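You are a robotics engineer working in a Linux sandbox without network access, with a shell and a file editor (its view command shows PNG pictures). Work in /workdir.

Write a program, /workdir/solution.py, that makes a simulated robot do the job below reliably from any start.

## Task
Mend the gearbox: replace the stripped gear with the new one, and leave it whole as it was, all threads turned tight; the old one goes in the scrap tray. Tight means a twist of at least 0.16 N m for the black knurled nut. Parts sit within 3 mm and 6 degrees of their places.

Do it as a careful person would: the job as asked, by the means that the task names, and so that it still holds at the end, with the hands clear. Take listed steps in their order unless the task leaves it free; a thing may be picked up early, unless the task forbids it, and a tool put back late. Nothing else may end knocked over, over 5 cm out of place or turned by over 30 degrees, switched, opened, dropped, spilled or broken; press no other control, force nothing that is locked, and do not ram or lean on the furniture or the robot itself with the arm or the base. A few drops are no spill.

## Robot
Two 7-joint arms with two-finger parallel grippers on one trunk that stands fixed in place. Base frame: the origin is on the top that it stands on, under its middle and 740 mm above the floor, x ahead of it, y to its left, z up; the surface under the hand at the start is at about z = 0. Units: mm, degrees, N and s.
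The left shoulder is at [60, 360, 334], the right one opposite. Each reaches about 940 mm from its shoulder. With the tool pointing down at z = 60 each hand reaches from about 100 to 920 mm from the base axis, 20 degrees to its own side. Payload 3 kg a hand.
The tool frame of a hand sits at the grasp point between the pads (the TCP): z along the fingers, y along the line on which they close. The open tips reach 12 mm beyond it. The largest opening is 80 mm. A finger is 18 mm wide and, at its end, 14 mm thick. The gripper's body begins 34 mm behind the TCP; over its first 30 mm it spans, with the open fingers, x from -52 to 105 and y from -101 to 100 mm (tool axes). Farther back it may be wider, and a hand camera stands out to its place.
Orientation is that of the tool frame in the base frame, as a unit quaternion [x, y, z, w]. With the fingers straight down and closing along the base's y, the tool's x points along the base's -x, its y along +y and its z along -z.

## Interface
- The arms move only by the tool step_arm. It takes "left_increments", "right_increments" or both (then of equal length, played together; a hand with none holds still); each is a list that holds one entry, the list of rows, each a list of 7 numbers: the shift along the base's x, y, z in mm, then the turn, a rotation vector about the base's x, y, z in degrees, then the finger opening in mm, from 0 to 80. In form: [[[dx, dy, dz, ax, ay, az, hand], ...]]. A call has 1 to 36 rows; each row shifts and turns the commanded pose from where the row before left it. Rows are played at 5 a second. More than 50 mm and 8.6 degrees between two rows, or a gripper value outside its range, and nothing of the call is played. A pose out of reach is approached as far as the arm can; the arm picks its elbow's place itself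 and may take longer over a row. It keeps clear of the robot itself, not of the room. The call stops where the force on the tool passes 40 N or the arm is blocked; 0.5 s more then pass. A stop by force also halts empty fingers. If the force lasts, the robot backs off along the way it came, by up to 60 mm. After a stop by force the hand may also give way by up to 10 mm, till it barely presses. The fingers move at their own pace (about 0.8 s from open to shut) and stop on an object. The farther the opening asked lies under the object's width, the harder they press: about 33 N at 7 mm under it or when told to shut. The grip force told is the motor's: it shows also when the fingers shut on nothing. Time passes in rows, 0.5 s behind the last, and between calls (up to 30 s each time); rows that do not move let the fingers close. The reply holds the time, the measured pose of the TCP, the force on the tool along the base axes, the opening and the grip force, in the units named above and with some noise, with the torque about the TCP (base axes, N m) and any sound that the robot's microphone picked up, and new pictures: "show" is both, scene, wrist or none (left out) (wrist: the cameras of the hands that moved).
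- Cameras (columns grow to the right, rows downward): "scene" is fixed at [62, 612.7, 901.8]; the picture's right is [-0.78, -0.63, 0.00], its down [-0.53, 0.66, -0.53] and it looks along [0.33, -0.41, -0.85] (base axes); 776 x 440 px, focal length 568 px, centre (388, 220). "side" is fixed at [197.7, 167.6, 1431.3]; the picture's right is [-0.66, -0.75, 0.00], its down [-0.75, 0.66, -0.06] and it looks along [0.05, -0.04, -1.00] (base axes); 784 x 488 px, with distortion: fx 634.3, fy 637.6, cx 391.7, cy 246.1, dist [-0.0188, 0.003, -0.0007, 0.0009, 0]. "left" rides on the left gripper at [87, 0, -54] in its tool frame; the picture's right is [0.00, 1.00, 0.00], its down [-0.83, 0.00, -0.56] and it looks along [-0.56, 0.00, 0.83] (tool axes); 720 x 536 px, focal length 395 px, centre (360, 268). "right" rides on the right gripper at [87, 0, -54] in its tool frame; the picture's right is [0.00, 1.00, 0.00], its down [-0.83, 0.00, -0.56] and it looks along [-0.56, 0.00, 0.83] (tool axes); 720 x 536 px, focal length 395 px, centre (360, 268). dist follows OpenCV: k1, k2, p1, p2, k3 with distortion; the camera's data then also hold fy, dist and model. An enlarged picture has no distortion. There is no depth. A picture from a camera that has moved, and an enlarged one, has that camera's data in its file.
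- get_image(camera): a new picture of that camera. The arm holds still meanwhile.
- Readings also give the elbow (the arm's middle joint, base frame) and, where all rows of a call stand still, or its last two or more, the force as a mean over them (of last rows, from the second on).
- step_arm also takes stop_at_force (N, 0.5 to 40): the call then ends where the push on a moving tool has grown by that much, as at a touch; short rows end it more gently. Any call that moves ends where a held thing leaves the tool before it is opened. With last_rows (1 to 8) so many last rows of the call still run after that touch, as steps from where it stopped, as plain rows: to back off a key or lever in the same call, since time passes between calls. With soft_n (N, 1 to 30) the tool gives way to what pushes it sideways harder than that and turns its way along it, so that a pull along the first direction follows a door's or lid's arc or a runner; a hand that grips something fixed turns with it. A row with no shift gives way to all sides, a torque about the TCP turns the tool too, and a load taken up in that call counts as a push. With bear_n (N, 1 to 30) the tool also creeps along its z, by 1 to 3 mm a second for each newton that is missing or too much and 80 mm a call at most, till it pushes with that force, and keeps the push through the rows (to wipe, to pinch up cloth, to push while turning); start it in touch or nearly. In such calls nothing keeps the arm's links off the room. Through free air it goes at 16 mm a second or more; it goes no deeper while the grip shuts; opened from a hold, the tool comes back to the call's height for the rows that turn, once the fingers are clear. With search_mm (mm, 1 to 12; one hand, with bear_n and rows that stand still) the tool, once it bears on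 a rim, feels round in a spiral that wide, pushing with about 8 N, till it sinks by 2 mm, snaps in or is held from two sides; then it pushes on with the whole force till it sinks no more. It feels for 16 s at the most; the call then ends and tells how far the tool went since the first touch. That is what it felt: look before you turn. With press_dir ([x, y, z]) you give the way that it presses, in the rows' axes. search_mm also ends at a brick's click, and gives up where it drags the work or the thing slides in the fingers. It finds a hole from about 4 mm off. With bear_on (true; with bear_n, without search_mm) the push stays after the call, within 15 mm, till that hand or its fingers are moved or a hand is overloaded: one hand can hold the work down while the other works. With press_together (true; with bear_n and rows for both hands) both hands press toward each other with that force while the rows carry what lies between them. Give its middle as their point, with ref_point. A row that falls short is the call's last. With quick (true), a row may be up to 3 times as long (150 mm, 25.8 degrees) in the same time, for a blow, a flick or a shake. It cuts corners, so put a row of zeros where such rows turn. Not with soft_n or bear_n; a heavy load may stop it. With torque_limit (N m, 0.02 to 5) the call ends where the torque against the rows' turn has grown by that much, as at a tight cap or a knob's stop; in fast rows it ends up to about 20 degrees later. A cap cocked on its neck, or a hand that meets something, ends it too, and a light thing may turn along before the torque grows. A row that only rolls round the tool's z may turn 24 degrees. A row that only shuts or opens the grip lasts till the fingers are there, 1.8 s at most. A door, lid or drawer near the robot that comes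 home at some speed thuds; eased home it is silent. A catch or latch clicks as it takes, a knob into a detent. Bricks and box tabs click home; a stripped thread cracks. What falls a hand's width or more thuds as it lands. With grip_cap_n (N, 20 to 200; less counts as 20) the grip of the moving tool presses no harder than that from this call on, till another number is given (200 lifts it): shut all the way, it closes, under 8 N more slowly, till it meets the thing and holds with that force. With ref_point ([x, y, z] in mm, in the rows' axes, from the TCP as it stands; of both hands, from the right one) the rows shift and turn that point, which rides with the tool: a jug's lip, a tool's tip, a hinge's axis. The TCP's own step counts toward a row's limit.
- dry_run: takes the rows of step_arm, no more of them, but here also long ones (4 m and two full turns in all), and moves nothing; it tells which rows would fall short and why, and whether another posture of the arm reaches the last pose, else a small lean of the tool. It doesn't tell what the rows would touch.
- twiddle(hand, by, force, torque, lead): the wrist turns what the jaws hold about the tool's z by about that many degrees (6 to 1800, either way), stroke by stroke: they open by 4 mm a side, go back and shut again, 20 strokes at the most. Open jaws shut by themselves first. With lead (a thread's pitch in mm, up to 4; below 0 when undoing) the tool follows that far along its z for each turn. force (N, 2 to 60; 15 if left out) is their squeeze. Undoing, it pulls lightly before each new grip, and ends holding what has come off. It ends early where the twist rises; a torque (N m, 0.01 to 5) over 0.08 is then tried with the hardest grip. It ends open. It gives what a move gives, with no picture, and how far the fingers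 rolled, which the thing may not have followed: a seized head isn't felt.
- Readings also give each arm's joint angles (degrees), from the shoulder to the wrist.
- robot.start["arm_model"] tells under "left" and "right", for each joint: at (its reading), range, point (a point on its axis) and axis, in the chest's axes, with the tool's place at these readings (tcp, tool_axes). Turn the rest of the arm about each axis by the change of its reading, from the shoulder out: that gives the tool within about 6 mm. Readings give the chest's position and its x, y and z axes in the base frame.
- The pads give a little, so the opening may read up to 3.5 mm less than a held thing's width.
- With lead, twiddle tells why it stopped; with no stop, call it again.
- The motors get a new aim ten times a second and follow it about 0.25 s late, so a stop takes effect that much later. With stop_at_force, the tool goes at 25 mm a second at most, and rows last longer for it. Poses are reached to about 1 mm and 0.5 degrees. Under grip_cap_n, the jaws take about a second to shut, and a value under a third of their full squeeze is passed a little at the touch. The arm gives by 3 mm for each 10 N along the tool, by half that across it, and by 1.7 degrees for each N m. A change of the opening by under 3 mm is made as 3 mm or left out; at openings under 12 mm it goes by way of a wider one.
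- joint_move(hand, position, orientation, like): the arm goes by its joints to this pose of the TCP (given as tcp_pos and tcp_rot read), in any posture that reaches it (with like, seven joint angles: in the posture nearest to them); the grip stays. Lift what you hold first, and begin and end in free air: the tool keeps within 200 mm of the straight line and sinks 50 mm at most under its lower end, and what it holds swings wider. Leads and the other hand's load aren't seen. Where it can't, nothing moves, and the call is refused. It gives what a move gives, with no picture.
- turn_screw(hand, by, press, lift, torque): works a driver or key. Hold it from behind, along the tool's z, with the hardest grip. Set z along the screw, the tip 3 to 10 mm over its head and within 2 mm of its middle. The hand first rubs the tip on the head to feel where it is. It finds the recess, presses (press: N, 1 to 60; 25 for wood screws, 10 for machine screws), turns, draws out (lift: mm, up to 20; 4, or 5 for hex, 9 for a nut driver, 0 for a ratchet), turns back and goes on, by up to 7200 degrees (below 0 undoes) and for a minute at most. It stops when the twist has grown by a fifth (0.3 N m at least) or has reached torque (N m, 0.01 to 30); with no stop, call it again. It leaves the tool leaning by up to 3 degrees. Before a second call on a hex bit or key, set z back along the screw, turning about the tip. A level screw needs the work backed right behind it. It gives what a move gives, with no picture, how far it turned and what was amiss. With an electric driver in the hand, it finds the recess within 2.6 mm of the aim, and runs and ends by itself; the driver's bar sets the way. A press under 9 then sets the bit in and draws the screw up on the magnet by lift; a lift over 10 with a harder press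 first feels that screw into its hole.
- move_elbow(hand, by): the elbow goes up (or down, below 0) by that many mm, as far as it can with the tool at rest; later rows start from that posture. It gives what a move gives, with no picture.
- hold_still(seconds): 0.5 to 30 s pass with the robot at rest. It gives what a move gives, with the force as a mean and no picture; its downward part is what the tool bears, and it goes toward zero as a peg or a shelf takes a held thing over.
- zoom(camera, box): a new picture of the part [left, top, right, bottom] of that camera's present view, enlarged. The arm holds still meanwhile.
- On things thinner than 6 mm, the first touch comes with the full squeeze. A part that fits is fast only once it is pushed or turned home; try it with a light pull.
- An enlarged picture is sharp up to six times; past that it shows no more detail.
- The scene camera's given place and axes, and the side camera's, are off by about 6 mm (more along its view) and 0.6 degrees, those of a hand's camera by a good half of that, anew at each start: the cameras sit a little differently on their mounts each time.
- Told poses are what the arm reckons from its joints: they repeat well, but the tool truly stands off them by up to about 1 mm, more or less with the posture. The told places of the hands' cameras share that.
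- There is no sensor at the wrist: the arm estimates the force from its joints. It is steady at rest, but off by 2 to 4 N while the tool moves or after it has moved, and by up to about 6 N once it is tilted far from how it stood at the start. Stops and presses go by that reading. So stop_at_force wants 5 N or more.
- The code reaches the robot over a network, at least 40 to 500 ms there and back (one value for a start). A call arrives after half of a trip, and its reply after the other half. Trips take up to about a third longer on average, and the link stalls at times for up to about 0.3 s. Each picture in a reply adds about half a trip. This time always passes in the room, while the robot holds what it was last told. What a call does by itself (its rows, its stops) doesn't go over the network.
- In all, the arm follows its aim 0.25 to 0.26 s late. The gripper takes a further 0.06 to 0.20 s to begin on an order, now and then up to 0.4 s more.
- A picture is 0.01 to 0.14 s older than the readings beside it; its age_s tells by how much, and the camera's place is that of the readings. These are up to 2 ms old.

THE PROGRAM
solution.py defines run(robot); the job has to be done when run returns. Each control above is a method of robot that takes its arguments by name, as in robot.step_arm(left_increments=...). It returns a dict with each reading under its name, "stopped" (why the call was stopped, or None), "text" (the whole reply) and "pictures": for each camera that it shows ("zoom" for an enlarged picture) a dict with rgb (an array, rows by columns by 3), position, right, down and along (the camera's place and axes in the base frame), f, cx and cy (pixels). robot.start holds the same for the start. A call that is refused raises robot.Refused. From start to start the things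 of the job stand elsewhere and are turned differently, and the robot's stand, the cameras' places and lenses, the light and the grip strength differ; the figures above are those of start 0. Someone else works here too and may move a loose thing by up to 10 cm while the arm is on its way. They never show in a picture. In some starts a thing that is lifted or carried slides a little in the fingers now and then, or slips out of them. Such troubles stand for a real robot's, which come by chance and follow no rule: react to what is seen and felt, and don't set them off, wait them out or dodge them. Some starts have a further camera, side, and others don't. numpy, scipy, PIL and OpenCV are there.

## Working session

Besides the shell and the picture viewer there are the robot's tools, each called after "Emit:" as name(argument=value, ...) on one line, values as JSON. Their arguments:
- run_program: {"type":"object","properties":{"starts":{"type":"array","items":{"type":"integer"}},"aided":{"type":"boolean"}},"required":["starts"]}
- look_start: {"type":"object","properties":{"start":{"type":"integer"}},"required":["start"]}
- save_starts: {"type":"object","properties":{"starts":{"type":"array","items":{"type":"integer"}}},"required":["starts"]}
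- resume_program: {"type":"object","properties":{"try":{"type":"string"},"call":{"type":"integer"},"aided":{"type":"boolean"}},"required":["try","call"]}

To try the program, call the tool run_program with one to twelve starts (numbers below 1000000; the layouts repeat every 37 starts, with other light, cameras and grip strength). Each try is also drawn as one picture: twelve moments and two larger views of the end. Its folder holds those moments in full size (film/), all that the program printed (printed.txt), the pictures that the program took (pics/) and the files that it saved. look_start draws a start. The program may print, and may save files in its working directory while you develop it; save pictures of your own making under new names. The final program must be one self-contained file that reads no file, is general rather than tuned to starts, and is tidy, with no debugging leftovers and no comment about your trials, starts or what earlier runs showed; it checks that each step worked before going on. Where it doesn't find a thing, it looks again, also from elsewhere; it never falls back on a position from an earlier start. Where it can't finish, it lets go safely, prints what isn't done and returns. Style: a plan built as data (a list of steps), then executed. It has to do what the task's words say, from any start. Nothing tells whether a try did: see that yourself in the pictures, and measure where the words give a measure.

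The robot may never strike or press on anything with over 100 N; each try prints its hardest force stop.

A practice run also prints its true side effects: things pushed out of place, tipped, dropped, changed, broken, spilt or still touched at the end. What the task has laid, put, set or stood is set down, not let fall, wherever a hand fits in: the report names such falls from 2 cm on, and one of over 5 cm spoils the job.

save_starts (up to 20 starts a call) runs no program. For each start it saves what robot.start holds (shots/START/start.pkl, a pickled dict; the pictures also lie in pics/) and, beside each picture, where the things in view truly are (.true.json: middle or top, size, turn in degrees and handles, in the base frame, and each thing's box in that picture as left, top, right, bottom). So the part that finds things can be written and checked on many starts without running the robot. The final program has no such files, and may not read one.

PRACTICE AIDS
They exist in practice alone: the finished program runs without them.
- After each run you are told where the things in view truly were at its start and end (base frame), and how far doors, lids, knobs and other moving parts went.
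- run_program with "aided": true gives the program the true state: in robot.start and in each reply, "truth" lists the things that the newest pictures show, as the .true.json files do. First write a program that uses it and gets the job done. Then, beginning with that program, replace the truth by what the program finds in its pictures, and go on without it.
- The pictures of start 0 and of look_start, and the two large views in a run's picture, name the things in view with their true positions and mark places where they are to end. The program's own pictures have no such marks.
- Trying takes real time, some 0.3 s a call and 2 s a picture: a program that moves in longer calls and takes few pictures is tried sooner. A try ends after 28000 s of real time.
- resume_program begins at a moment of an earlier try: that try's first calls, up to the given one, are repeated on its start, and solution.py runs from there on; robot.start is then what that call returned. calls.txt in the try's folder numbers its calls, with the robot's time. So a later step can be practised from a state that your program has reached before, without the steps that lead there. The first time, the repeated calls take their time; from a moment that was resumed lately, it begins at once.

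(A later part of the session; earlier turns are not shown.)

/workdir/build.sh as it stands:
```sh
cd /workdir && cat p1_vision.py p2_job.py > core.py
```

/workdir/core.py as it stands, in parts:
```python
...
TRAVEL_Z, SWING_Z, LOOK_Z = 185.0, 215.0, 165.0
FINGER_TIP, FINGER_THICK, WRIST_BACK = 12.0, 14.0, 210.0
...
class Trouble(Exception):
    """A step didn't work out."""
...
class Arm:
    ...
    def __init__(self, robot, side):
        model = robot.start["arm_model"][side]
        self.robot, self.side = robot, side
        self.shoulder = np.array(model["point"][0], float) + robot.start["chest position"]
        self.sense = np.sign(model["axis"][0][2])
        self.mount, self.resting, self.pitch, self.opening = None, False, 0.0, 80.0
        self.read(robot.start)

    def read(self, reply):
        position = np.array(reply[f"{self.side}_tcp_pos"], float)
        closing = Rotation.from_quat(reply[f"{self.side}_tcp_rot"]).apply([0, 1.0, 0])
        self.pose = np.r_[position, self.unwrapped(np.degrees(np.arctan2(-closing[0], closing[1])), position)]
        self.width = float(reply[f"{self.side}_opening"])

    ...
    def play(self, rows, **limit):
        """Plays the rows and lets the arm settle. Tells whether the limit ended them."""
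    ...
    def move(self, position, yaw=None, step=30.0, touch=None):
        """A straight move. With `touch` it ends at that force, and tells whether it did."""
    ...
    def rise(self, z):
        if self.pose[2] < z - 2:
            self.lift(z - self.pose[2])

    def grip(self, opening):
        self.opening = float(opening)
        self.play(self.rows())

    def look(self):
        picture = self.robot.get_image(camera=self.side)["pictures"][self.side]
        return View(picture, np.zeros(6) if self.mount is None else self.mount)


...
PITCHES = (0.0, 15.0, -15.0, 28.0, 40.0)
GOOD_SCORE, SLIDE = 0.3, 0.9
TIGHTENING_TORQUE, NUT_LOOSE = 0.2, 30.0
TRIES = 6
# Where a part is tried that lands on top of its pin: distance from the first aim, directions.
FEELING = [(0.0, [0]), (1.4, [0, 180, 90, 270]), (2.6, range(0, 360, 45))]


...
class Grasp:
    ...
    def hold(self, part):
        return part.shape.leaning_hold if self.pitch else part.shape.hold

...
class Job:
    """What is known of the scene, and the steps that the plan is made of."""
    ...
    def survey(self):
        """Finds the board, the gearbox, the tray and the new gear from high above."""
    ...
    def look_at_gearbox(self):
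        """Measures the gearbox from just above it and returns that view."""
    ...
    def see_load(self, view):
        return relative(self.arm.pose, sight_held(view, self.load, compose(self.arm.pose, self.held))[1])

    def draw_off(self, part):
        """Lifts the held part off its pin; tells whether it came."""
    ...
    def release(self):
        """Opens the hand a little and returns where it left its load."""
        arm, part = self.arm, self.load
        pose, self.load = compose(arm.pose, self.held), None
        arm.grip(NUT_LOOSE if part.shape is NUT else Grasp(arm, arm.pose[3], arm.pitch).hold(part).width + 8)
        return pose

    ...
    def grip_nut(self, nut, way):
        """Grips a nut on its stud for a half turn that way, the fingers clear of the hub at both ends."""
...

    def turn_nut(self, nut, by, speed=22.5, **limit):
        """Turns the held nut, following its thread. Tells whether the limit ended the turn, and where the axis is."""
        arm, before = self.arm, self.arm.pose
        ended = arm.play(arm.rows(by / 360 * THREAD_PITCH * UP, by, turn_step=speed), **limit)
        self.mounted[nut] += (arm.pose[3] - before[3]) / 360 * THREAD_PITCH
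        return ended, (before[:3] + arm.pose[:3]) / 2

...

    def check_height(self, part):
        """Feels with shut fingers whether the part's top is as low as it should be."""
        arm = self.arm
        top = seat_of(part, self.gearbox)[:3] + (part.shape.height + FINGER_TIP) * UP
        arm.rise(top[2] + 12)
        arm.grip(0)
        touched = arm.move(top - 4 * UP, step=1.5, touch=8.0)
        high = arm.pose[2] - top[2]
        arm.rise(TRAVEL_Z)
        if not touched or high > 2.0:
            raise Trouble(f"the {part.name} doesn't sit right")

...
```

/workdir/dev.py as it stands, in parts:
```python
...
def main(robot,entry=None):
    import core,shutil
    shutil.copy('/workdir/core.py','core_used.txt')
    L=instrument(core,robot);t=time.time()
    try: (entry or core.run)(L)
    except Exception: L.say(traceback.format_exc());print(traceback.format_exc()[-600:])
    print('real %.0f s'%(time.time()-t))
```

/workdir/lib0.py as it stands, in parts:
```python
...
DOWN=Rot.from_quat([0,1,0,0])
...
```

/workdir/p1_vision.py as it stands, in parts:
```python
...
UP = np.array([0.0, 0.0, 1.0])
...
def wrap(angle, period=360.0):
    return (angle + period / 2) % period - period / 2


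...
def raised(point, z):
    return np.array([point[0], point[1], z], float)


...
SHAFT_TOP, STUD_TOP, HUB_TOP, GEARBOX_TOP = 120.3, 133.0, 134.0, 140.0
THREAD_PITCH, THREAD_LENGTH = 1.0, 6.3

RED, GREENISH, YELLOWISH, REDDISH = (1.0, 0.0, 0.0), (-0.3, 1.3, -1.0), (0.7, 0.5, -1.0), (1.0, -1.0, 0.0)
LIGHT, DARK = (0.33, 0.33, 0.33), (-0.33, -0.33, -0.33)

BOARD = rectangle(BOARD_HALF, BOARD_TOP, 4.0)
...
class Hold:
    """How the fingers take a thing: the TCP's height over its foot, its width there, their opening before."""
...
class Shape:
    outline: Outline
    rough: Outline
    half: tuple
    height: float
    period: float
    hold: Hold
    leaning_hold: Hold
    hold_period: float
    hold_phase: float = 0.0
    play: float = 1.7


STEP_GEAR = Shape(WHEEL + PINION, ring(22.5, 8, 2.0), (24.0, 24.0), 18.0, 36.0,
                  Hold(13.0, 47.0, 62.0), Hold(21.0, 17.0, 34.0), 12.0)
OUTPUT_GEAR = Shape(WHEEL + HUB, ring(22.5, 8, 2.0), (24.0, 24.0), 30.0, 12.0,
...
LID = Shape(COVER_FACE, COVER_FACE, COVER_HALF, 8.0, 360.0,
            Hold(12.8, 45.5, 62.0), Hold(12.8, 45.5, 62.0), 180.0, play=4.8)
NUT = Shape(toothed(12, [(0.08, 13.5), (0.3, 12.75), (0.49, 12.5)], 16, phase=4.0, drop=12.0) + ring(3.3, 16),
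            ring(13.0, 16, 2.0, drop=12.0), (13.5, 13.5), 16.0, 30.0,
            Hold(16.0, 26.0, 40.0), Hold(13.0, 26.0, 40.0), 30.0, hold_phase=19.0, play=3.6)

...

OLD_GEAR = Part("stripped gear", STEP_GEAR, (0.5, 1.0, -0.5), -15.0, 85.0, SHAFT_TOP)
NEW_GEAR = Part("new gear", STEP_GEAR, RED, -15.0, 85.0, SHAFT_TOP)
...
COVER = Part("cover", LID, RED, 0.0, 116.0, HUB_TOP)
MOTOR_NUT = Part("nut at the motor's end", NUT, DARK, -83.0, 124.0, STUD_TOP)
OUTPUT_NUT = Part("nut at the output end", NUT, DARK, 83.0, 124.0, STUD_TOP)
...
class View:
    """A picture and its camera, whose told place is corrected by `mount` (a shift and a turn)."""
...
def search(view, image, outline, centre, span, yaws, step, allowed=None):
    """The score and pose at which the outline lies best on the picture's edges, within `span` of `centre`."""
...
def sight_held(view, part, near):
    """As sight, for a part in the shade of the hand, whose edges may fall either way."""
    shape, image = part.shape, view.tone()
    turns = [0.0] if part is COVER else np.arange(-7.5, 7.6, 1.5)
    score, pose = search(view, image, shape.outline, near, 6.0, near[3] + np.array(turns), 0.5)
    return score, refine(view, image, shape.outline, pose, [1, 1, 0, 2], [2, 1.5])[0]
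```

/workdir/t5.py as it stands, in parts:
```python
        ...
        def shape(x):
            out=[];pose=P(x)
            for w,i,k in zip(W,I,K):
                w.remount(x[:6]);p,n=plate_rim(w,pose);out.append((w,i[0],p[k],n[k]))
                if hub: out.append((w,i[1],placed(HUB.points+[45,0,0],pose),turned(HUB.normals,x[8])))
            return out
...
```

```bash
cd /workdir && cp p1_vision.py p1_v024.bak && cp p2_job.py p2_v024.bak
python3 - <<'E'
import re
p=open('p1_vision.py').read()
p=p.replace('''RED, GREENISH, YELLOWISH, REDDISH = (1.0, 0.0, 0.0), (-0.3, 1.3, -1.0), (0.7, 0.5, -1.0), (1.0, -1.0, 0.0)
LIGHT, DARK = (0.33, 0.33, 0.33), (-0.33, -0.33, -0.33)
''','''RED, REDDISH, NOT_BLUE = (1.0, 0.0, 0.0), (1.0, -1.0, 0.0), (0.7, 0.0, -1.0)
GREENISH, YELLOWISH, TAN = (-0.3, 1.3, -1.0), (0.7, 0.5, -1.0), (0.5, 1.0, -0.5)
''')
p=p.replace('STEP_GEAR, (0.5, 1.0, -0.5), -15.0','STEP_GEAR, TAN, -15.0').replace('NUT, DARK,','NUT, NOT_BLUE,')
p=p.replace('''    hold_period: float
    hold_phase: float = 0.0
    play: float = 1.7
''','''    hold_period: float
    hold_phase: float = 0.0
    play: float = 4.8
''')
p=p.replace('Hold(21.0, 17.0, 34.0), 12.0)','Hold(23.8, 17.0, 34.0), 12.0)')
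p=p.replace('Hold(12.8, 45.5, 62.0), Hold(12.8, 45.5, 62.0), 180.0, play=4.8)','Hold(12.8, 45.5, 62.0), Hold(15.5, 45.5, 62.0), 180.0)')
p=p.replace('Hold(13.0, 26.0, 40.0), 30.0, hold_phase=19.0, play=3.6)','Hold(16.0, 26.0, 40.0), 30.0, hold_phase=19.0, play=1.3)')
p=p.replace('''    turns = [0.0] if part is COVER else np.arange(-7.5, 7.6, 1.5)
    score, pose = search(view, image, shape.outline, near, 6.0, near[3] + np.array(turns), 0.5)
''','''    turns = np.arange(0, shape.period, 1.5) if shape is NUT else np.zeros(1)
    score, pose = search(view, image, shape.outline, near, 9.0, near[3] + turns, 0.5)
''')
open('p1_vision.py','w').write(p)

p=open('p2_job.py').read()
p=p.replace('''        self.read(robot.start)

''','''        self.read(robot.start)
        eye, axes = View(robot.start["pictures"][side], np.zeros(6)).told
        self.tcp_from_camera = axes @ (self.pose[:3] - eye)

''')
p=p.replace('''    def grip(self, opening):
        self.opening = float(opening)
        self.play(self.rows())

    def look(self):
        picture = self.robot.get_image(camera=self.side)["pictures"][self.side]
        return View(picture, np.zeros(6) if self.mount is None else self.mount)
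''','''    def grip(self, opening, squeeze=200.0):
        self.opening = float(opening)
        self.play(self.rows(), grip_cap_n=squeeze)

    def look(self):
        picture = self.robot.get_image(camera=self.side)["pictures"][self.side]
        view = View(picture, np.zeros(6) if self.mount is None else self.mount)
        self.pose = np.r_[view.told[0] + self.tcp_from_camera @ view.told[1], self.pose[3]]
        return view
''')
p=p.replace('''GOOD_SCORE, SLIDE = 0.3, 0.9
TIGHTENING_TORQUE, NUT_LOOSE = 0.2, 30.0
''','''GOOD_SCORE, SLIDE = 0.3, 1.2
# With this squeeze the pads slip round a nut at about twice the twist that it needs.
NUT_SQUEEZE, NUT_LOOSE = 28.0, 30.0
''')
p=p.replace('''# Where a part is tried that lands on top of its pin: distance from the first aim, directions.
FEELING = [(0.0, [0]), (1.4, [0, 180, 90, 270]), (2.6, range(0, 360, 45))]
''','''# Where a part is tried that lands on top of its pin: distances from the pin's seen place, and directions.
FEELING = [(0.0, [0]), (1.1, [180, 0, 120, 300, 60, 240]), (2.1, range(0, 360, 36))]
''')
old=p[p.index('    def turn_nut('):p.index('    def check_height(')]
new='''    def turn_nut(self, nut, by):
        """Turns the held nut, following its thread."""
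        self.arm.play(self.arm.rows(by / 360 * THREAD_PITCH * UP, by, turn_step=22.5))
        self.mounted[nut] += by / 360 * THREAD_PITCH

    def regrip_nut(self, nut, start):
        """After a half turn from `start`: lets go, swings the fingers back above the hub and grips again."""
        arm = self.arm
        z = nut.seat_z + np.clip(self.mounted[nut], 0, THREAD_LENGTH) + NUT.hold.height
        axis = raised((start + arm.pose) / 2, z)
        arm.opening = NUT_LOOSE
        rows = arm.rows() + arm.rows((HUB_TOP + FINGER_TIP + 3 - arm.pose[2]) * UP)
        arm.opening = NUT.hold.opening - 2
        arm.play(rows + arm.rows() + arm.rows(turn=start[3] - arm.pose[3], turn_step=23.0))
        arm.move(axis, start[3], step=5.0)
        arm.grip(0, NUT_SQUEEZE)
        if abs(arm.width - NUT.hold.width) > 3:
            raise Trouble(f"the fingers missed the {nut.name}")

    def unscrew(self, nut):
        """Turns the nut till it is free and lifts it off."""
        if nut not in self.mounted:
            return
        yaw = self.grip_nut(nut, 1)
        while self.mounted[nut] < 2 * THREAD_LENGTH:
            start = np.r_[self.arm.pose[:3], yaw]
            self.turn_nut(nut, 180.0)
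            if self.mounted[nut] > THREAD_LENGTH + 0.6 and self.draw_off(nut):
                self.arm.rise(TRAVEL_Z)
                return
            self.regrip_nut(nut, start)
        raise Trouble(f"the {nut.name} doesn't come off")

    def twist_till_slipping(self, nut):
        """Up to half a turn by half lobes. Tells whether the nut stood still three times while the fingers went on."""
        phases = [self.see_load(self.arm.look())[3]]
        for _ in range(12):
            self.turn_nut(nut, -NUT.period / 2)
            phases.append(self.see_load(self.arm.look())[3])
            if len(phases) > 3 and np.all(np.abs(wrap(np.diff(phases[-4:]), NUT.period)) > NUT.period / 4):
                return True
        return False

    def tighten(self, nut):
        """Runs the nut down and twists it on till the fingers slip round it."""
        yaw = self.grip_nut(nut, -1)
        for _ in range(int(2 * THREAD_LENGTH / THREAD_PITCH) + 8):
            start = np.r_[self.arm.pose[:3], yaw]
            if self.mounted[nut] > THREAD_PITCH / 2:
                self.turn_nut(nut, -180.0)
            elif self.twist_till_slipping(nut):
                self.release()
                self.check_height(nut)
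                return
            self.regrip_nut(nut, start)
        raise Trouble(f"the {nut.name} doesn't get tight")

'''
p=p.replace(old,new)
open('p2_job.py','w').write(p)
E
sh build.sh; cat > exp.py <<'E'
# tightening experiment: undo 1.5 turns, tighten; second nut with the full grip
import dev,core
from core import *
def entry(L):
    J=Job(L);J.survey()
    for nut,sq in (OUTPUT_NUT,28.),(MOTOR_NUT,200.):
        core.NUT_SQUEEZE=sq
        yaw=J.grip_nut(nut,1)
        for k in range(3):
            start=np.r_[J.arm.pose[:3],yaw];J.turn_nut(nut,180.)
            if k<2: J.regrip_nut(nut,start)
        J.release();J.arm.rise(TRAVEL_Z);J.mounted[nut]=0.95
        J.tighten(nut)
    J.look_at_gearbox()
def run(robot): dev.main(robot,entry)
E
echo "import sys; sys.path.insert(0,'/workdir')
from exp import run" > solution.py; cat solution.py; cat runs/024_start1/solution.py
```

```text
import sys; sys.path.insert(0,'/workdir')
from exp import run
import sys;sys.path.insert(0,'/workdir')
from dev import main as run
```

Emit:
run_program(starts=[1,13,17,29,4,41], aided=true)

```text
start 1: the program ran to its end; ended at 334 s after 231 calls; force stops 0; side effects: none; picture: runs/025_start1/film.png
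truly, at the start (base frame, mm): gearbox frame middle [308.0, 27.0, 72.0], turned -106.0 degrees; blue gear middle [321.0, 70.0, 85.0], turned -106.0 degrees; new gear middle [228.0, 283.0, 21.0], turned -112.0 degrees; green gear middle [304.0, 13.0, 103.0], turned -106.0 degrees; yellow output gear middle [296.0, -16.0, 119.0], turned -106.0 degrees; clear gear cover middle [308.0, 27.0, 120.0], turned -106.0 degrees; black knurled nut middle [332.0, 107.0, 132.0], turned -106.0 degrees; black knurled nut middle [285.0, -53.0, 132.0], turned -106.0 degrees; stripped gear middle [313.0, 41.0, 94.0], turned -106.0 degrees; scrap top [403.0, -270.0, 16.0], turned -90.0 degrees; gearbox repair leaflet middle [595.0, 18.0, 133.0], turned -91.0 degrees; scrap tray middle [403.0, -270.0, 25.0], turned -90.0 degrees; teal t-shirt middle [323.0, 527.0, 45.0], its own corners (two of the hem, then the upper outer ends) [[333.0, 521.0, 55.0], [339.0, 612.0, 1.0], [344.0, 543.0, 1.0], [203.0, 565.0, 1.0]], the middle of its top edge [288.0, 543.0, 4.0], 13% lying open; gearbox repair kit board middle [337.0, 24.0, 6.0], turned -90.0 degrees
truly, at the end (base frame, mm): gearbox frame middle [306.0, 24.0, 72.0], turned -107.0 degrees; blue gear middle [320.0, 67.0, 85.0], turned -107.0 degrees; new gear middle [228.0, 284.0, 21.0], turned -112.0 degrees; green gear middle [302.0, 9.0, 103.0], turned -107.0 degrees; yellow output gear middle [293.0, -19.0, 119.0], turned -107.0 degrees; clear gear cover middle [306.0, 24.0, 120.0], turned -107.0 degrees; black knurled nut middle [331.0, 103.0, 132.0], turned -144.0 degrees; black knurled nut middle [282.0, -56.0, 132.0], turned -142.0 degrees; stripped gear middle [311.0, 38.0, 94.0], turned -107.0 degrees; scrap top [403.0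, -270.0, 16.0], turned -90.0 degrees; gearbox repair kit board middle [337.0, 25.0, 6.0], turned -90.0 degrees; gearbox repair leaflet middle [595.0, 18.0, 133.0], turned -91.0 degrees; scrap tray middle [403.0, -270.0, 25.0], turned -90.0 degrees; teal t-shirt middle [323.0, 527.0, 45.0], its own corners (two of the hem, then the upper outer ends) [[333.0, 521.0, 55.0], [339.0, 612.0, 1.0], [344.0, 543.0, 1.0], [203.0, 565.0, 1.0]], the middle of its top edge [288.0, 543.0, 4.0], 13% lying open
real 925 s

start 13: the program ran to its end; ended at 261 s after 230 calls; force stops 0; side effects: none; picture: runs/025_start13/film.png
truly, at the start (base frame, mm): gearbox frame middle [315.0, -100.0, 72.0], turned -120.0 degrees; blue gear middle [337.0, -62.0, 85.0], turned -120.0 degrees; new gear middle [276.0, 227.0, 21.0], turned -118.0 degrees; green gear middle [307.0, -113.0, 103.0], turned -120.0 degrees; yellow output gear middle [292.0, -139.0, 119.0], turned -120.0 degrees; clear gear cover middle [315.0, -100.0, 120.0], turned -120.0 degrees; black knurled nut middle [356.0, -29.0, 132.0], turned -120.0 degrees; black knurled nut middle [273.0, -172.0, 132.0], turned -120.0 degrees; stripped gear middle [322.0, -88.0, 94.0], turned -120.0 degrees; scrap top [373.0, -340.0, 16.0], turned -92.0 degrees; gearbox repair leaflet middle [597.0, -36.0, 133.0], turned -92.0 degrees; scrap tray middle [373.0, -340.0, 25.0], turned -92.0 degrees; yellow cloth middle [310.0, -498.0, 20.0], its own corners [[201.0, -460.0, 1.0], [306.0, -512.0, 1.0], [354.0, -579.0, 1.0], [317.0, -435.0, 1.0]], 20% lying open; gearbox repair kit board middle [319.0, -43.0, 6.0], turned -92.0 degrees
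truly, at the end (base frame, mm): gearbox frame middle [315.0, -99.0, 72.0], turned -120.0 degrees; blue gear middle [337.0, -60.0, 85.0], turned -120.0 degrees; new gear middle [276.0, 227.0, 21.0], turned -118.0 degrees; green gear middle [307.0, -112.0, 103.0], turned -120.0 degrees; yellow output gear middle [292.0, -138.0, 119.0], turned -120.0 degrees; clear gear cover middle [315.0, -99.0, 120.0], turned -120.0 degrees; black knurled nut middle [356.0, -27.0, 132.0], turned -159.0 degrees; black knurled nut middle [273.0, -170.0, 132.0], turned -149.0 degrees; stripped gear middle [322.0, -86.0, 94.0], turned -120.0 degrees; scrap top [373.0, -340.0, 16.0], turned -92.0 degrees; gearbox repair kit board middle [318.0, -43.0, 6.0], turned -92.0 degrees; gearbox repair leaflet middle [597.0, -36.0, 133.0], turned -92.0 degrees; scrap tray middle [373.0, -340.0, 25.0], turned -92.0 degrees
real 681 s

start 17: the program ran to its end; ended at 281 s after 229 calls; force stops 0; side effects: none; picture: runs/025_start17/film.png
truly, at the start (base frame, mm): gearbox frame middle [364.0, 119.0, 72.0], turned -81.0 degrees; blue gear middle [357.0, 163.0, 85.0], turned -81.0 degrees; new gear middle [227.0, 226.0, 21.0], turned -50.0 degrees; green gear middle [366.0, 104.0, 103.0], turned -81.0 degrees; yellow output gear middle [371.0, 74.0, 119.0], turned -81.0 degrees; clear gear cover middle [364.0, 119.0, 120.0], turned -81.0 degrees; black knurled nut middle [351.0, 201.0, 132.0], turned -81.0 degrees; black knurled nut middle [376.0, 37.0, 132.0], turned -81.0 degrees; stripped gear middle [361.0, 133.0, 94.0], turned -81.0 degrees; scrap top [362.0, -313.0, 16.0], turned -93.0 degrees; gearbox repair leaflet middle [589.0, -47.0, 133.0], turned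 -91.0 degrees; teal t-shirt middle [323.0, 477.0, 45.0], its own corners (two of the hem, then the upper outer ends) [[333.0, 471.0, 55.0], [339.0, 562.0, 1.0], [344.0, 493.0, 1.0], [203.0, 515.0, 1.0]], the middle of its top edge [288.0, 493.0, 4.0], 13% lying open; scrap tray middle [362.0, -313.0, 25.0], turned -93.0 degrees; gearbox repair kit board middle [312.0, -15.0, 6.0], turned -93.0 degrees
truly, at the end (base frame, mm): gearbox frame middle [363.0, 119.0, 72.0], turned -81.0 degrees; blue gear middle [357.0, 163.0, 85.0], turned -81.0 degrees; new gear middle [227.0, 226.0, 21.0], turned -50.0 degrees; green gear middle [366.0, 104.0, 103.0], turned -81.0 degrees; yellow output gear middle [370.0, 74.0, 119.0], turned -81.0 degrees; clear gear cover middle [363.0, 119.0, 120.0], turned -81.0 degrees; black knurled nut middle [351.0, 201.0, 132.0], turned -118.0 degrees; black knurled nut middle [376.0, 36.0, 132.0], turned -112.0 degrees; stripped gear middle [361.0, 133.0, 94.0], turned -81.0 degrees; scrap top [362.0, -313.0, 16.0], turned -93.0 degrees; gearbox repair kit board middle [312.0, -15.0, 6.0], turned -93.0 degrees; gearbox repair leaflet middle [589.0, -47.0, 133.0], turned -91.0 degrees; scrap tray middle [362.0, -313.0, 25.0], turned -93.0 degrees; teal t-shirt middle [323.0, 477.0, 45.0], its own corners (two of the hem, then the upper outer ends) [[333.0, 471.0, 55.0], [339.0, 562.0, 1.0], [344.0, 493.0, 1.0], [203.0, 515.0, 1.0]], the middle of its top edge [288.0, 493.0, 4.0], 13% lying open
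real 752 s

start 29: the program ran to its end; ended at 194 s after 117 calls; force stops 0; side effects: none; picture: runs/025_start29/film.png
truly, at the start (base frame, mm): gearbox frame middle [324.0, 31.0, 72.0], turned -109.0 degrees; blue gear middle [338.0, 74.0, 85.0], turned -109.0 degrees; new gear middle [283.0, 337.0, 21.0], turned -98.0 degrees; green gear middle [319.0, 17.0, 103.0], turned -109.0 degrees; yellow output gear middle [310.0, -11.0, 119.0], turned -109.0 degrees; clear gear cover middle [324.0, 31.0, 120.0], turned -109.0 degrees; black knurled nut middle [351.0, 110.0, 132.0], turned -109.0 degrees; black knurled nut middle [297.0, -47.0, 132.0], turned -109.0 degrees; stripped gear middle [329.0, 45.0, 94.0], turned -109.0 degrees; scrap top [397.0, -246.0, 16.0], turned -90.0 degrees; gearbox repair leaflet middle [603.0, 8.0, 133.0], turned -90.0 degrees; scrap tray middle [397.0, -246.0, 25.0], turned -90.0 degrees; gearbox repair kit board middle [334.0, 49.0, 6.0], turned -90.0 degrees
truly, at the end (base frame, mm): gearbox frame middle [320.0, 28.0, 72.0], turned -111.0 degrees; blue gear middle [336.0, 70.0, 85.0], turned -111.0 degrees; new gear middle [283.0, 338.0, 21.0], turned -98.0 degrees; green gear middle [315.0, 14.0, 103.0], turned -111.0 degrees; yellow output gear middle [304.0, -13.0, 119.0], turned -111.0 degrees; clear gear cover middle [320.0, 28.0, 120.0], turned -111.0 degrees; black knurled nut middle [349.0, 106.0, 132.0], turned -111.0 degrees; black knurled nut middle [291.0, -49.0, 132.0], turned -147.0 degrees; stripped gear middle [325.0, 42.0, 94.0], turned -111.0 degrees; scrap top [398.0, -246.0, 16.0], turned -90.0 degrees; gearbox repair kit board middle [334.0, 49.0, 6.0], turned -90.0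 degrees; scrap tray middle [398.0, -246.0, 25.0], turned -90.0 degrees; gearbox repair leaflet middle [603.0, 8.0, 133.0], turned -90.0 degrees; teal t-shirt middle [323.0, 527.0, 45.0], its own corners (two of the hem, then the upper outer ends) [[333.0, 521.0, 55.0], [339.0, 612.0, 1.0], [344.0, 543.0, 1.0], [203.0, 565.0, 1.0]], the middle of its top edge [288.0, 543.0, 4.0], 13% lying open; yellow cloth middle [310.0, -448.0, 20.0], its own corners [[200.0, -410.0, 1.0], [305.0, -462.0, 1.0], [354.0, -529.0, 1.0], [317.0, -385.0, 1.0]], 20% lying open
117 t193 check_height: the right arm doesn't reach that far
dev.py", line 43, in g
    try: r=f(*a,**k)
           ~^^^^^^^^
  File "/workdir/core.py", line 1087, in check_height
    arm.rise(top[2] + 12)
    ~~~~~~~~^^^^^^^^^^^^^
  File "/workdir/core.py", line 542, in rise
    self.lift(z - self.pose[2])
    ~~~~~~~~~^^^^^^^^^^^^^^^^^^
  File "/workdir/core.py", line 538, in lift
    return self.move(self.pose[:3] + by * UP, **options)
           ~~~~~~~~~^^^^^^^^^^^^^^^^^^^^^^^^^^^^^^^^^^^^
  File "/workdir/core.py", line 534, in move
    raise Trouble(f"the {self.side} arm doesn't reach that far")
core.Trouble: the right arm doesn't reach that far

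real 497 s

start 4: the program ran to its end; ended at 302 s after 229 calls; force stops 0; side effects: none; picture: runs/025_start4/film.png
truly, at the start (base frame, mm): gearbox frame middle [332.0, 46.0, 72.0], turned -85.0 degrees; blue gear middle [329.0, 90.0, 85.0], turned -85.0 degrees; new gear middle [222.0, 41.0, 21.0], turned 137.0 degrees; green gear middle [334.0, 31.0, 103.0], turned -85.0 degrees; yellow output gear middle [336.0, 1.0, 119.0], turned -85.0 degrees; clear gear cover middle [332.0, 46.0, 120.0], turned -85.0 degrees; black knurled nut middle [325.0, 128.0, 132.0], turned -85.0 degrees; black knurled nut middle [339.0, -37.0, 132.0], turned -85.0 degrees; stripped gear middle [331.0, 61.0, 94.0], turned -85.0 degrees; scrap top [409.0, -284.0, 16.0], turned -90.0 degrees; gearbox repair leaflet middle [610.0, 8.0, 133.0], turned -90.0 degrees; scrap tray middle [409.0, -284.0, 25.0], turned -90.0 degrees; gearbox repair kit board middle [346.0, 12.0, 6.0], turned -90.0 degrees
truly, at the end (base frame, mm): gearbox frame middle [331.0, 44.0, 72.0], turned -86.0 degrees; blue gear middle [327.0, 89.0, 85.0], turned -86.0 degrees; new gear middle [222.0, 42.0, 21.0], turned 137.0 degrees; green gear middle [331.0, 29.0, 103.0], turned -86.0 degrees; yellow output gear middle [333.0, 0.0, 119.0], turned -86.0 degrees; clear gear cover middle [331.0, 44.0, 120.0], turned -86.0 degrees; black knurled nut middle [325.0, 127.0, 132.0], turned -121.0 degrees; black knurled nut middle [336.0, -38.0, 132.0], turned -117.0 degrees; stripped gear middle [329.0, 59.0, 94.0], turned -86.0 degrees; scrap top [409.0, -284.0, 16.0], turned -90.0 degrees; gearbox repair kit board middle [346.0, 12.0, 6.0], turned -90.0 degrees; gearbox repair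 leaflet middle [610.0, 8.0, 133.0], turned -90.0 degrees; scrap tray middle [409.0, -284.0, 25.0], turned -90.0 degrees; teal t-shirt middle [323.0, 527.0, 45.0], its own corners (two of the hem, then the upper outer ends) [[333.0, 521.0, 55.0], [339.0, 612.0, 1.0], [344.0, 543.0, 1.0], [203.0, 565.0, 1.0]], the middle of its top edge [288.0, 543.0, 4.0], 13% lying open
real 865 s

start 41: the program ran to its end; ended at 268 s after 231 calls; force stops 0; side effects: none; picture: runs/025_start41/film.png
truly, at the start (base frame, mm): gearbox frame middle [332.0, 46.0, 72.0], turned -85.0 degrees; blue gear middle [329.0, 91.0, 85.0], turned -85.0 degrees; new gear middle [222.0, 42.0, 21.0], turned 137.0 degrees; green gear middle [334.0, 31.0, 103.0], turned -85.0 degrees; yellow output gear middle [336.0, 1.0, 119.0], turned -85.0 degrees; clear gear cover middle [332.0, 46.0, 120.0], turned -85.0 degrees; black knurled nut middle [325.0, 128.0, 132.0], turned -85.0 degrees; black knurled nut middle [339.0, -37.0, 132.0], turned -85.0 degrees; stripped gear middle [331.0, 61.0, 94.0], turned -85.0 degrees; scrap top [409.0, -284.0, 16.0], turned -90.0 degrees; gearbox repair leaflet middle [610.0, 8.0, 133.0], turned -90.0 degrees; scrap tray middle [409.0, -284.0, 25.0], turned -90.0 degrees; gearbox repair kit board middle [346.0, 12.0, 6.0], turned -90.0 degrees
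truly, at the end (base frame, mm): gearbox frame middle [331.0, 44.0, 72.0], turned -86.0 degrees; blue gear middle [328.0, 89.0, 85.0], turned -86.0 degrees; new gear middle [222.0, 42.0, 21.0], turned 137.0 degrees; green gear middle [332.0, 29.0, 103.0], turned -86.0 degrees; yellow output gear middle [334.0, -1.0, 119.0], turned -86.0 degrees; clear gear cover middle [331.0, 44.0, 120.0], turned -86.0 degrees; black knurled nut middle [326.0, 127.0, 132.0], turned -132.0 degrees; black knurled nut middle [336.0, -39.0, 132.0], turned -121.0 degrees; stripped gear middle [330.0, 59.0, 94.0], turned -86.0 degrees; scrap top [409.0, -284.0, 16.0], turned -90.0 degrees; gearbox repair kit board middle [346.0, 12.0, 6.0], turned -90.0 degrees; gearbox repair leaflet middle [610.0, 8.0, 133.0], turned -90.0 degrees; scrap tray middle [409.0, -284.0, 25.0], turned -90.0 degrees; teal t-shirt middle [322.0, 527.0, 45.0], its own corners (two of the hem, then the upper outer ends) [[333.0, 522.0, 55.0], [339.0, 612.0, 1.0], [343.0, 544.0, 1.0], [203.0, 566.0, 1.0]], the middle of its top edge [288.0, 543.0, 4.0], 13% lying open
real 758 s
```

```bash
cd /workdir && grep -v "see_load $\|turn_nut\|sight_held" runs/025_start29/trace.txt | awk '$1>=100' | head -40 | cut -c1-170; grep -h "heard" runs/025*/trace.txt | head; for s in 1 13 17 29 4 41; do echo $s; awk '/twist_till_slipping nut/{printf "\n"} /see_load  ->/{gsub(/\]/,""); p=$NF; p=p-30*int(p/30); if(p<0)p+=30; printf "%d ",p}' runs/025_start$s/trace.txt; echo; done
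```

```text
 100  172.0    . r step [  0.    0.    8.9 180.3] p [296.9, -48.7, 149.3] F [1.6, -0.5, 0.6] Mz -0.26 op 37.4   
 101  173.7    . r step [-0.5  0.6 -9.3 -0.3] p [296.7, -47.9, 140.1] F [1.9, -1.7, 3.2] Mz -0.17 op 37.4   
 102  175.5    . r step [0. 0. 0. 0.] p [296.6, -48.4, 140.1] F [1.9, -3.5, 3.2] Mz -0.15 op 25.5   
 102  175.5   twist_till_slipping nut at the output end
 103  175.5    see_load  -> [ -1.    1.3 -16.   45.3]
 104  177.8     . r step [  0.   0.  -0. -15.] p [295.9, -49.8, 140.1] F [-0.3, -6.0, 3.4] Mz -0.01 op 25.5   
 105  177.8    see_load  -> [ -0.9   1.3 -16.   46. ]
 106  180.0     . r step [  0.   0.  -0. -15.] p [295.5, -50.4, 140.2] F [-3.9, -12.8, 11.5] Mz 0.1 op 25.5   
 107  180.0    see_load  -> [  1.2   1.6 -16.   47.7]
 108  182.2     . r step [  0.   0.  -0. -15.] p [296.0, -51.1, 139.8] F [1.2, -8.8, 2.8] Mz 0.23 op 25.9   
 109  182.2    see_load  -> [  0.7   1.2 -16.   48.6]
 110  184.3     . r step [  0.   0.  -0. -15.] p [296.2, -52.5, 139.9] F [-1.1, -16.0, 4.6] Mz 0.15 op 26.2   
 111  184.3    see_load  -> [  2.9   1.8 -16.   64.7]
 112  186.5     . r step [  0.   0.  -0. -15.] p [294.5, -52.9, 139.7] F [-2.8, -16.6, 4.6] Mz 0.29 op 25.9   
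 113  186.5    see_load  -> [  4.7   1.4 -16.   48.1]
 114  188.8     . r step [  0.   0.  -0. -15.] p [293.1, -53.5, 139.4] F [-9.2, -21.7, 7.3] Mz 0.19 op 26.2   
 115  188.8    see_load  -> [  4.3   1.3 -16.   62.9]
 115  188.8   twist_till_slipping  -> True
 115  188.8   release 
 116  191.9    . r step [0. 0. 0. 0.] p [293.3, -53.7, 139.5] F [2.9, -2.1, 0.8] Mz -0.09 op 30.1   
 116  191.9   release  -> [292.9 -51.8 123.7 161.3]
 116  191.9   check_height nut at the output end
 117  193.3    . r step [ 0.   0.  24.5  0. ] p [296.2, -47.6, 164.4] F [1.6, -0.1, -0.2] Mz -0.42 op 30.1   
 117  193.3    TROUBLE in check_height : the right arm doesn't reach that far
 117  193.3  Traceback (most recent call last):
  File "/workdir/dev.py", line 59, in main
    try: (entry or core.run)(L)
         ~~~~~~~~~~~~~~~~~~~^^^
  File "/workdir/exp.py", line 13, in entry
    J.tighten(nut)
    ~~~~~~~~~^^^^^
  File "/workdir/dev.py", line 43, in g
    try: r=f(*a,**k)
           ~^^^^^^^^
  File "/workdir/core.py", line 1078, in tighten
    self.check_height(nut)
    ~~~~~~~~~~~~~~~~~^^^^^
  File "/workdir/dev.py", line 43, in g
    try: r=f(*a,**k)
           ~^^^^^^^^
1
10 13 
13 13 14 13 13 13 14 14 15 15 13 13 14 
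14 14 14 14 14 12 14 14 15 16 13 12 14 
14 16 15 20 5 21 4 9 12 
14 13 13 13 13 15 15 14 14 14 13 13 14 
14 14 14 14 14 15 14 15 14 15 13 14 14 
14 14 16 20 5 18 4 
13
7 14 
15 12 13 13 15 13 13 13 13 12 12 13 11 
14 13 13 13 14 13 14 13 14 14 13 13 8 
14 14 15 26 14 25 11 14 
15 15 14 13 14 14 14 14 14 17 14 18 14 
14 14 10 13 14 14 14 14 13 15 14 14 14 
15 15 14 17 2 15 0 
17
11 14 
14 14 14 14 14 14 14 15 13 15 15 14 14 
14 14 15 13 15 14 14 14 15 15 13 14 15 
14 15 16 27 11 24 11 14 
13 13 14 13 13 14 13 13 14 13 13 13 13 
14 14 14 14 14 14 14 14 14 14 14 14 14 
14 14 16 19 5 17 2 
29
5 15 
15 15 17 15 15 15 16 17 15 15 14 14 15 
15 15 16 15 15 15 15 20 13 15 14 13 15 
15 16 17 18 4 18 2 
4
10 14 
14 14 14 14 14 14 13 14 16 14 13 13 14 
14 14 14 14 15 14 14 13 14 15 16 14 14 
13 15 16 26 12 23 11 14 
15 14 14 14 15 13 15 14 15 14 15 15 13 
14 14 15 14 14 13 13 14 15 14 14 14 14 
14 14 16 22 7 20 5 
41
11 13 
13 14 13 13 14 14 14 14 14 14 12 14 14 
14 13 14 13 13 14 14 13 13 14 13 14 14 
14 13 14 19 4 19 4 10 11 
11 12 12 12 12 12 12 12 13 12 12 13 12 
13 13 13 13 13 13 12 13 12 13 12 12 11 
12 14 14 16 25 10 24 
```

```bash
cd /workdir && for s in 1 13 17 4 41; do echo $s; grep -v "see_load $\|turn_nut\|sight_held" runs/025_start$s/trace.txt | grep -B9 -A9 "twist_till_slipping  -> True" | grep -v "release\|check_h\|twist" | awk '{ if ($3=="see_load") printf "   seen %s %s %s\n",$5,$6,$7; else {s=$0; sub(/.*\] p /,"",s); sub(/.*8.0 p /,"touch ",s); printf "%s",substr(s,1,66); if (s!~/op 2[56]/) printf "\n"} }' | head -24; done
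```

```text
1
   seen [ -0. 0.3
[285.4, -55.9, 140.4] F [-2.9, -12.0, 2.7] Mz 0.3 op 25.7      seen [ 1.1 0.4
[285.4, -57.3, 140.3] F [0.9, -12.9, -0.1] Mz 0.24 op 26.1      seen [ 2.2 0.4
[284.1, -57.4, 140.2] F [-5.7, -14.9, 3.8] Mz 0.53 op 25.7      seen [ 1.9 0.4
[283.2, -57.7, 140.2] F [-8.4, -15.4, 2.4] Mz 0.18 op 26.1      seen [ 1.2 0.4
[283.2, -58.3, 140.4] F [-0.1, -0.4, -1.3] Mz 0.06 op 30.0   
[285.6, -53.8, 164.0] F [-1.7, -0.3, -1.8] Mz 0.17 op 30.0   
[285.7, -53.7, 163.9] F [-1.6, -0.2, -1.8] Mz 0.18 op 0.0   
touch [286.1, -52.9, 152.6] F [-0.7, -0.9, 1.4] Mz 0.27 op 0.0  os
[285.3, -52.3, 185.1] F [-1.5, 0.2, -3.3] Mz 0.19 op 0.0   
 120  177.2  grip_nut nut at the motor's end 1
--
   seen [ -0.2 0.2
[329.9, 103.0, 140.5] F [-1.8, 5.4, -1.0] Mz 0.48 op 25.7      seen [ -1.4 0.2
[331.2, 102.9, 140.7] F [0.9, 8.8, -1.6] Mz 0.15 op 26.1      seen [ -0.6 0.3
[331.6, 102.7, 140.7] F [-1.2, 4.3, 0.6] Mz 0.57 op 25.7      seen [ -0.1 0.2
[331.9, 102.4, 140.9] F [1.2, 6.0, -1.2] Mz 0.33 op 26.1      seen [ 0.2 0.3
[331.9, 102.8, 140.9] F [-1.8, 0.7, -0.7] Mz 0.16 op 30.0   
[330.5, 101.7, 163.3] F [0.1, 0.5, -1.8] Mz 0.26 op 30.0   
[330.5, 101.7, 163.1] F [0.5, 1.1, -1.8] Mz 0.25 op 0.0   
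touch [331.8, 102.2, 152.5] F [-1.7, 0.0, 0.5] Mz 0.08 op 0.0  ose
[331.7, 102.1, 184.4] F [-0.4, -1.1, -1.3] Mz 0.09 op 0.0   
 227  328.2  look_at_gearbox 
13
   seen [ 1. -0.9
[272.3, -172.9, 139.3] F [0.3, -1.6, 0.7] Mz 0.21 op 25.5      seen [ 0.6 -0.9
[272.1, -173.2, 139.4] F [1.1, -2.8, -0.5] Mz 0.11 op 26.3      seen [ 0.5 -0.9
[272.1, -173.5, 139.2] F [-1.7, -4.6, 0.8] Mz -0.02 op 25.5      seen [ 0.5 -0.9
[271.7, -173.3, 139.2] F [-1.0, -5.0, -0.4] Mz 0.2 op 26.3      seen [ 0.6 -0.9
[272.5, -171.7, 139.1] F [-0.3, -1.3, 0.0] Mz 0.13 op 30.3   
[272.5, -172.2, 164.6] F [-0.3, -0.1, -1.2] Mz -0.12 op 30.3   
[272.5, -172.3, 164.6] F [-0.3, -0.1, -1.2] Mz -0.12 op 0.0   
touch [271.9, -172.2, 151.1] F [-0.5, 0.1, 2.7] Mz -0.04 op 0.0  o
[272.2, -172.0, 185.0] F [-0.6, -0.4, -1.4] Mz -0.11 op 0.0   
 119  141.6  grip_nut nut at the motor's end 1
--
   seen [ -0.2 -0.9
[354.9, -26.9, 140.1] F [1.2, 4.1, 0.8] Mz 0.3 op 25.5      seen [ 0.2 -0.9
[355.7, -27.0, 140.1] F [0.4, 6.4, 2.2] Mz 0.18 op 25.9      seen [ 0.1 -0.9
[356.0, -26.8, 140.1] F [3.8, 6.4, -0.6] Mz 0.32 op 25.5      seen [ 0.1 -0.9
[356.3, -27.3, 140.1] F [3.4, 4.4, 2.3] Mz 0.04 op 25.9      seen [ -1.1 -1.
[356.5, -26.6, 139.9] F [-0.2, -1.2, -0.1] Mz -0.12 op 30.0   
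[354.3, -28.6, 164.7] F [-0.1, -0.8, 0.7] Mz -0.15 op 30.0   
[354.3, -28.6, 164.6] F [-0.1, -0.9, 1.1] Mz -0.16 op 0.0   
touch [354.5, -29.6, 151.3] F [-0.7, -0.3, 0.9] Mz 0.1 op 0.0  ose
[354.4, -29.6, 184.7] F [-0.6, 0.5, 0.1] Mz -0.19 op 0.0   
 226  257.4  look_at_gearbox 
17
   seen [ -0.1 0.1
[376.6, 36.1, 140.5] F [-0.8, 0.4, 1.1] Mz 0.2 op 25.7      seen [ -0.1 0.2
[376.8, 35.7, 140.5] F [0.7, 0.3, 1.4] Mz 0.11 op 26.1      seen [ 1.7 -0.
[377.2, 35.1, 140.6] F [-0.8, -4.3, 2.6] Mz 0.05 op 25.7      seen [ 0.5 0.2
[377.0, 34.7, 140.5] F [-0.8, -3.7, 2.8] Mz 0.24 op 26.1      seen [ 0.5 0.1
[376.6, 35.5, 140.4] F [-1.1, 0.0, 1.0] Mz 0.09 op 30.0   
[377.2, 35.6, 163.9] F [-0.7, -0.1, 0.3] Mz -0.16 op 30.0   
[377.2, 35.6, 163.8] F [-0.7, -0.2, 0.3] Mz -0.16 op 0.0   
touch [376.4, 38.2, 152.2] F [-0.2, -1.5, 2.3] Mz 0.06 op 0.0  ose
[376.8, 37.7, 184.5] F [-0.8, -1.6, -0.9] Mz -0.06 op 0.0   
 118  149.4  grip_nut nut at the motor's end 1
--
   seen [ 1. 0.1
[350.0, 199.8, 140.3] F [-3.0, -0.6, 4.0] Mz 0.44 op 25.7      seen [ 0.4 0.1
[350.3, 200.3, 140.4] F [-1.1, 3.9, 0.4] Mz 0.16 op 26.1      seen [ 0.7 0.
[350.1, 200.6, 140.5] F [-0.7, 6.3, 0.1] Mz 0.47 op 25.7      seen [ 0.2 0.1
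[351.0, 200.4, 140.7] F [0.8, 6.2, -0.3] Mz 0.18 op 26.1      seen [ 1. 0.1
[350.9, 200.6, 140.6] F [-0.9, 0.2, -0.2] Mz -0.03 op 30.0   
[351.1, 198.8, 163.4] F [1.2, 0.2, -0.1] Mz -0.13 op 30.0   
[351.2, 198.8, 163.2] F [1.2, 0.2, -0.1] Mz -0.13 op 0.0   
touch [352.1, 200.0, 152.3] F [0.1, 0.1, 1.6] Mz 0.03 op 0.0  ose 
[351.8, 200.0, 185.1] F [-0.8, -0.1, -0.1] Mz 0.04 op 0.0   
 225  276.7  look_at_gearbox 
4
   seen [ -1.2 0.1
[338.9, -39.1, 140.7] F [3.1, -3.4, 0.4] Mz 0.22 op 25.5      seen [ -0.9 0.1
[338.8, -39.7, 140.5] F [6.6, -7.9, 1.5] Mz 0.23 op 26.3      seen [ -0.1 0.1
[338.5, -40.7, 140.4] F [4.5, -5.9, 0.9] Mz -0.01 op 25.5      seen [ 0.5 0.1
[337.8, -41.0, 140.1] F [1.2, -10.0, 2.8] Mz 0.23 op 26.3      seen [ 1.7 0.1
[337.7, -41.3, 140.0] F [1.5, -0.6, 1.3] Mz 0.04 op 30.0   
[337.8, -37.9, 164.3] F [0.5, 1.3, 0.5] Mz -0.17 op 30.0   
[337.8, -37.9, 164.2] F [0.4, 1.3, 0.4] Mz -0.14 op 0.0   
touch [337.8, -37.3, 152.1] F [0.3, -0.4, 1.6] Mz -0.06 op 0.0  os
[337.6, -37.6, 184.5] F [1.0, 0.3, 0.8] Mz -0.14 op 0.0   
 118  159.9  grip_nut nut at the motor's end 1
--
   seen [ -1.4 0.1
[324.2, 125.8, 140.3] F [-1.6, -1.7, 0.0] Mz 0.33 op 25.9      seen [ -2.5 0.
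[324.7, 126.2, 140.4] F [2.4, 2.2, 1.3] Mz 0.0 op 25.9      seen [ -0.7 0.1
[323.7, 126.9, 140.6] F [0.8, 4.5, 0.9] Mz 0.19 op 25.9      seen [ -3.4 0.
[324.5, 127.0, 140.9] F [0.2, 1.8, 0.1] Mz 0.17 op 25.9      seen [ -2.8 0.1
[324.3, 127.3, 140.8] F [1.6, -0.5, 0.6] Mz 0.12 op 30.0   
[324.1, 125.6, 163.5] F [0.4, 0.8, 0.9] Mz -0.16 op 30.0   
[324.1, 125.6, 163.4] F [0.4, 0.8, 0.9] Mz -0.15 op 0.0   
touch [325.6, 126.0, 152.1] F [0.2, -0.3, 1.2] Mz 0.15 op 0.0  ose
[325.0, 125.7, 185.2] F [0.3, -1.3, 0.5] Mz -0.16 op 0.0   
 225  297.3  look_at_gearbox 
41
   seen [ -1.3 -0.
[338.9, -39.4, 139.9] F [2.5, -3.5, -1.4] Mz 0.13 op 25.9      seen [ -0. -0.
[339.0, -40.2, 140.2] F [4.4, -6.8, -0.4] Mz 0.08 op 26.2      seen [ 0.8 0.2
[339.0, -41.3, 139.8] F [1.7, -8.7, 0.3] Mz 0.17 op 25.9      seen [ 1. -0.
[337.6, -41.1, 139.9] F [-1.8, -11.9, 2.3] Mz 0.22 op 26.2      seen [ -0. 0.1
[337.7, -41.9, 139.5] F [0.7, 1.0, -2.0] Mz 0.07 op 30.2   
[337.8, -37.6, 164.3] F [-0.2, 0.8, -1.4] Mz -0.07 op 30.2   
[337.9, -37.6, 164.3] F [-0.2, 0.9, -1.4] Mz -0.07 op 0.0   
touch [338.1, -37.4, 151.7] F [0.7, 1.9, -0.4] Mz 0.04 op 0.0  ose
[337.7, -37.8, 185.8] F [0.2, 0.6, -1.7] Mz 0.07 op 0.0   
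 120  147.4  grip_nut nut at the motor's end 1
--
   seen [ 0.2 -0.2
[325.1, 125.7, 140.1] F [-0.1, -1.2, -1.3] Mz 0.2 op 25.4      seen [ 0.1 -0.1
[324.6, 125.9, 140.3] F [-0.3, 6.6, -2.6] Mz 0.24 op 25.9      seen [ -0.6 -0.1
[325.5, 126.2, 140.5] F [1.1, 6.6, -1.0] Mz 0.22 op 25.4      seen [ 0.2 -0.2
[325.7, 126.2, 140.6] F [2.5, 6.6, -1.4] Mz 0.52 op 25.9      seen [ 0.7 -0.2
[325.7, 126.5, 140.5] F [0.6, 0.5, -1.2] Mz 0.1 op 30.0   
[325.4, 124.7, 163.5] F [0.8, -0.7, -1.1] Mz 0.07 op 30.0   
[325.4, 124.7, 163.5] F [0.9, -0.1, -1.4] Mz 0.17 op 0.0   
touch [325.6, 125.3, 151.9] F [1.4, 0.5, -0.8] Mz 0.15 op 0.0  ose
[325.4, 125.1, 184.5] F [1.8, 0.8, -2.1] Mz 0.02 op 0.0   
 227  263.4  look_at_gearbox 
```

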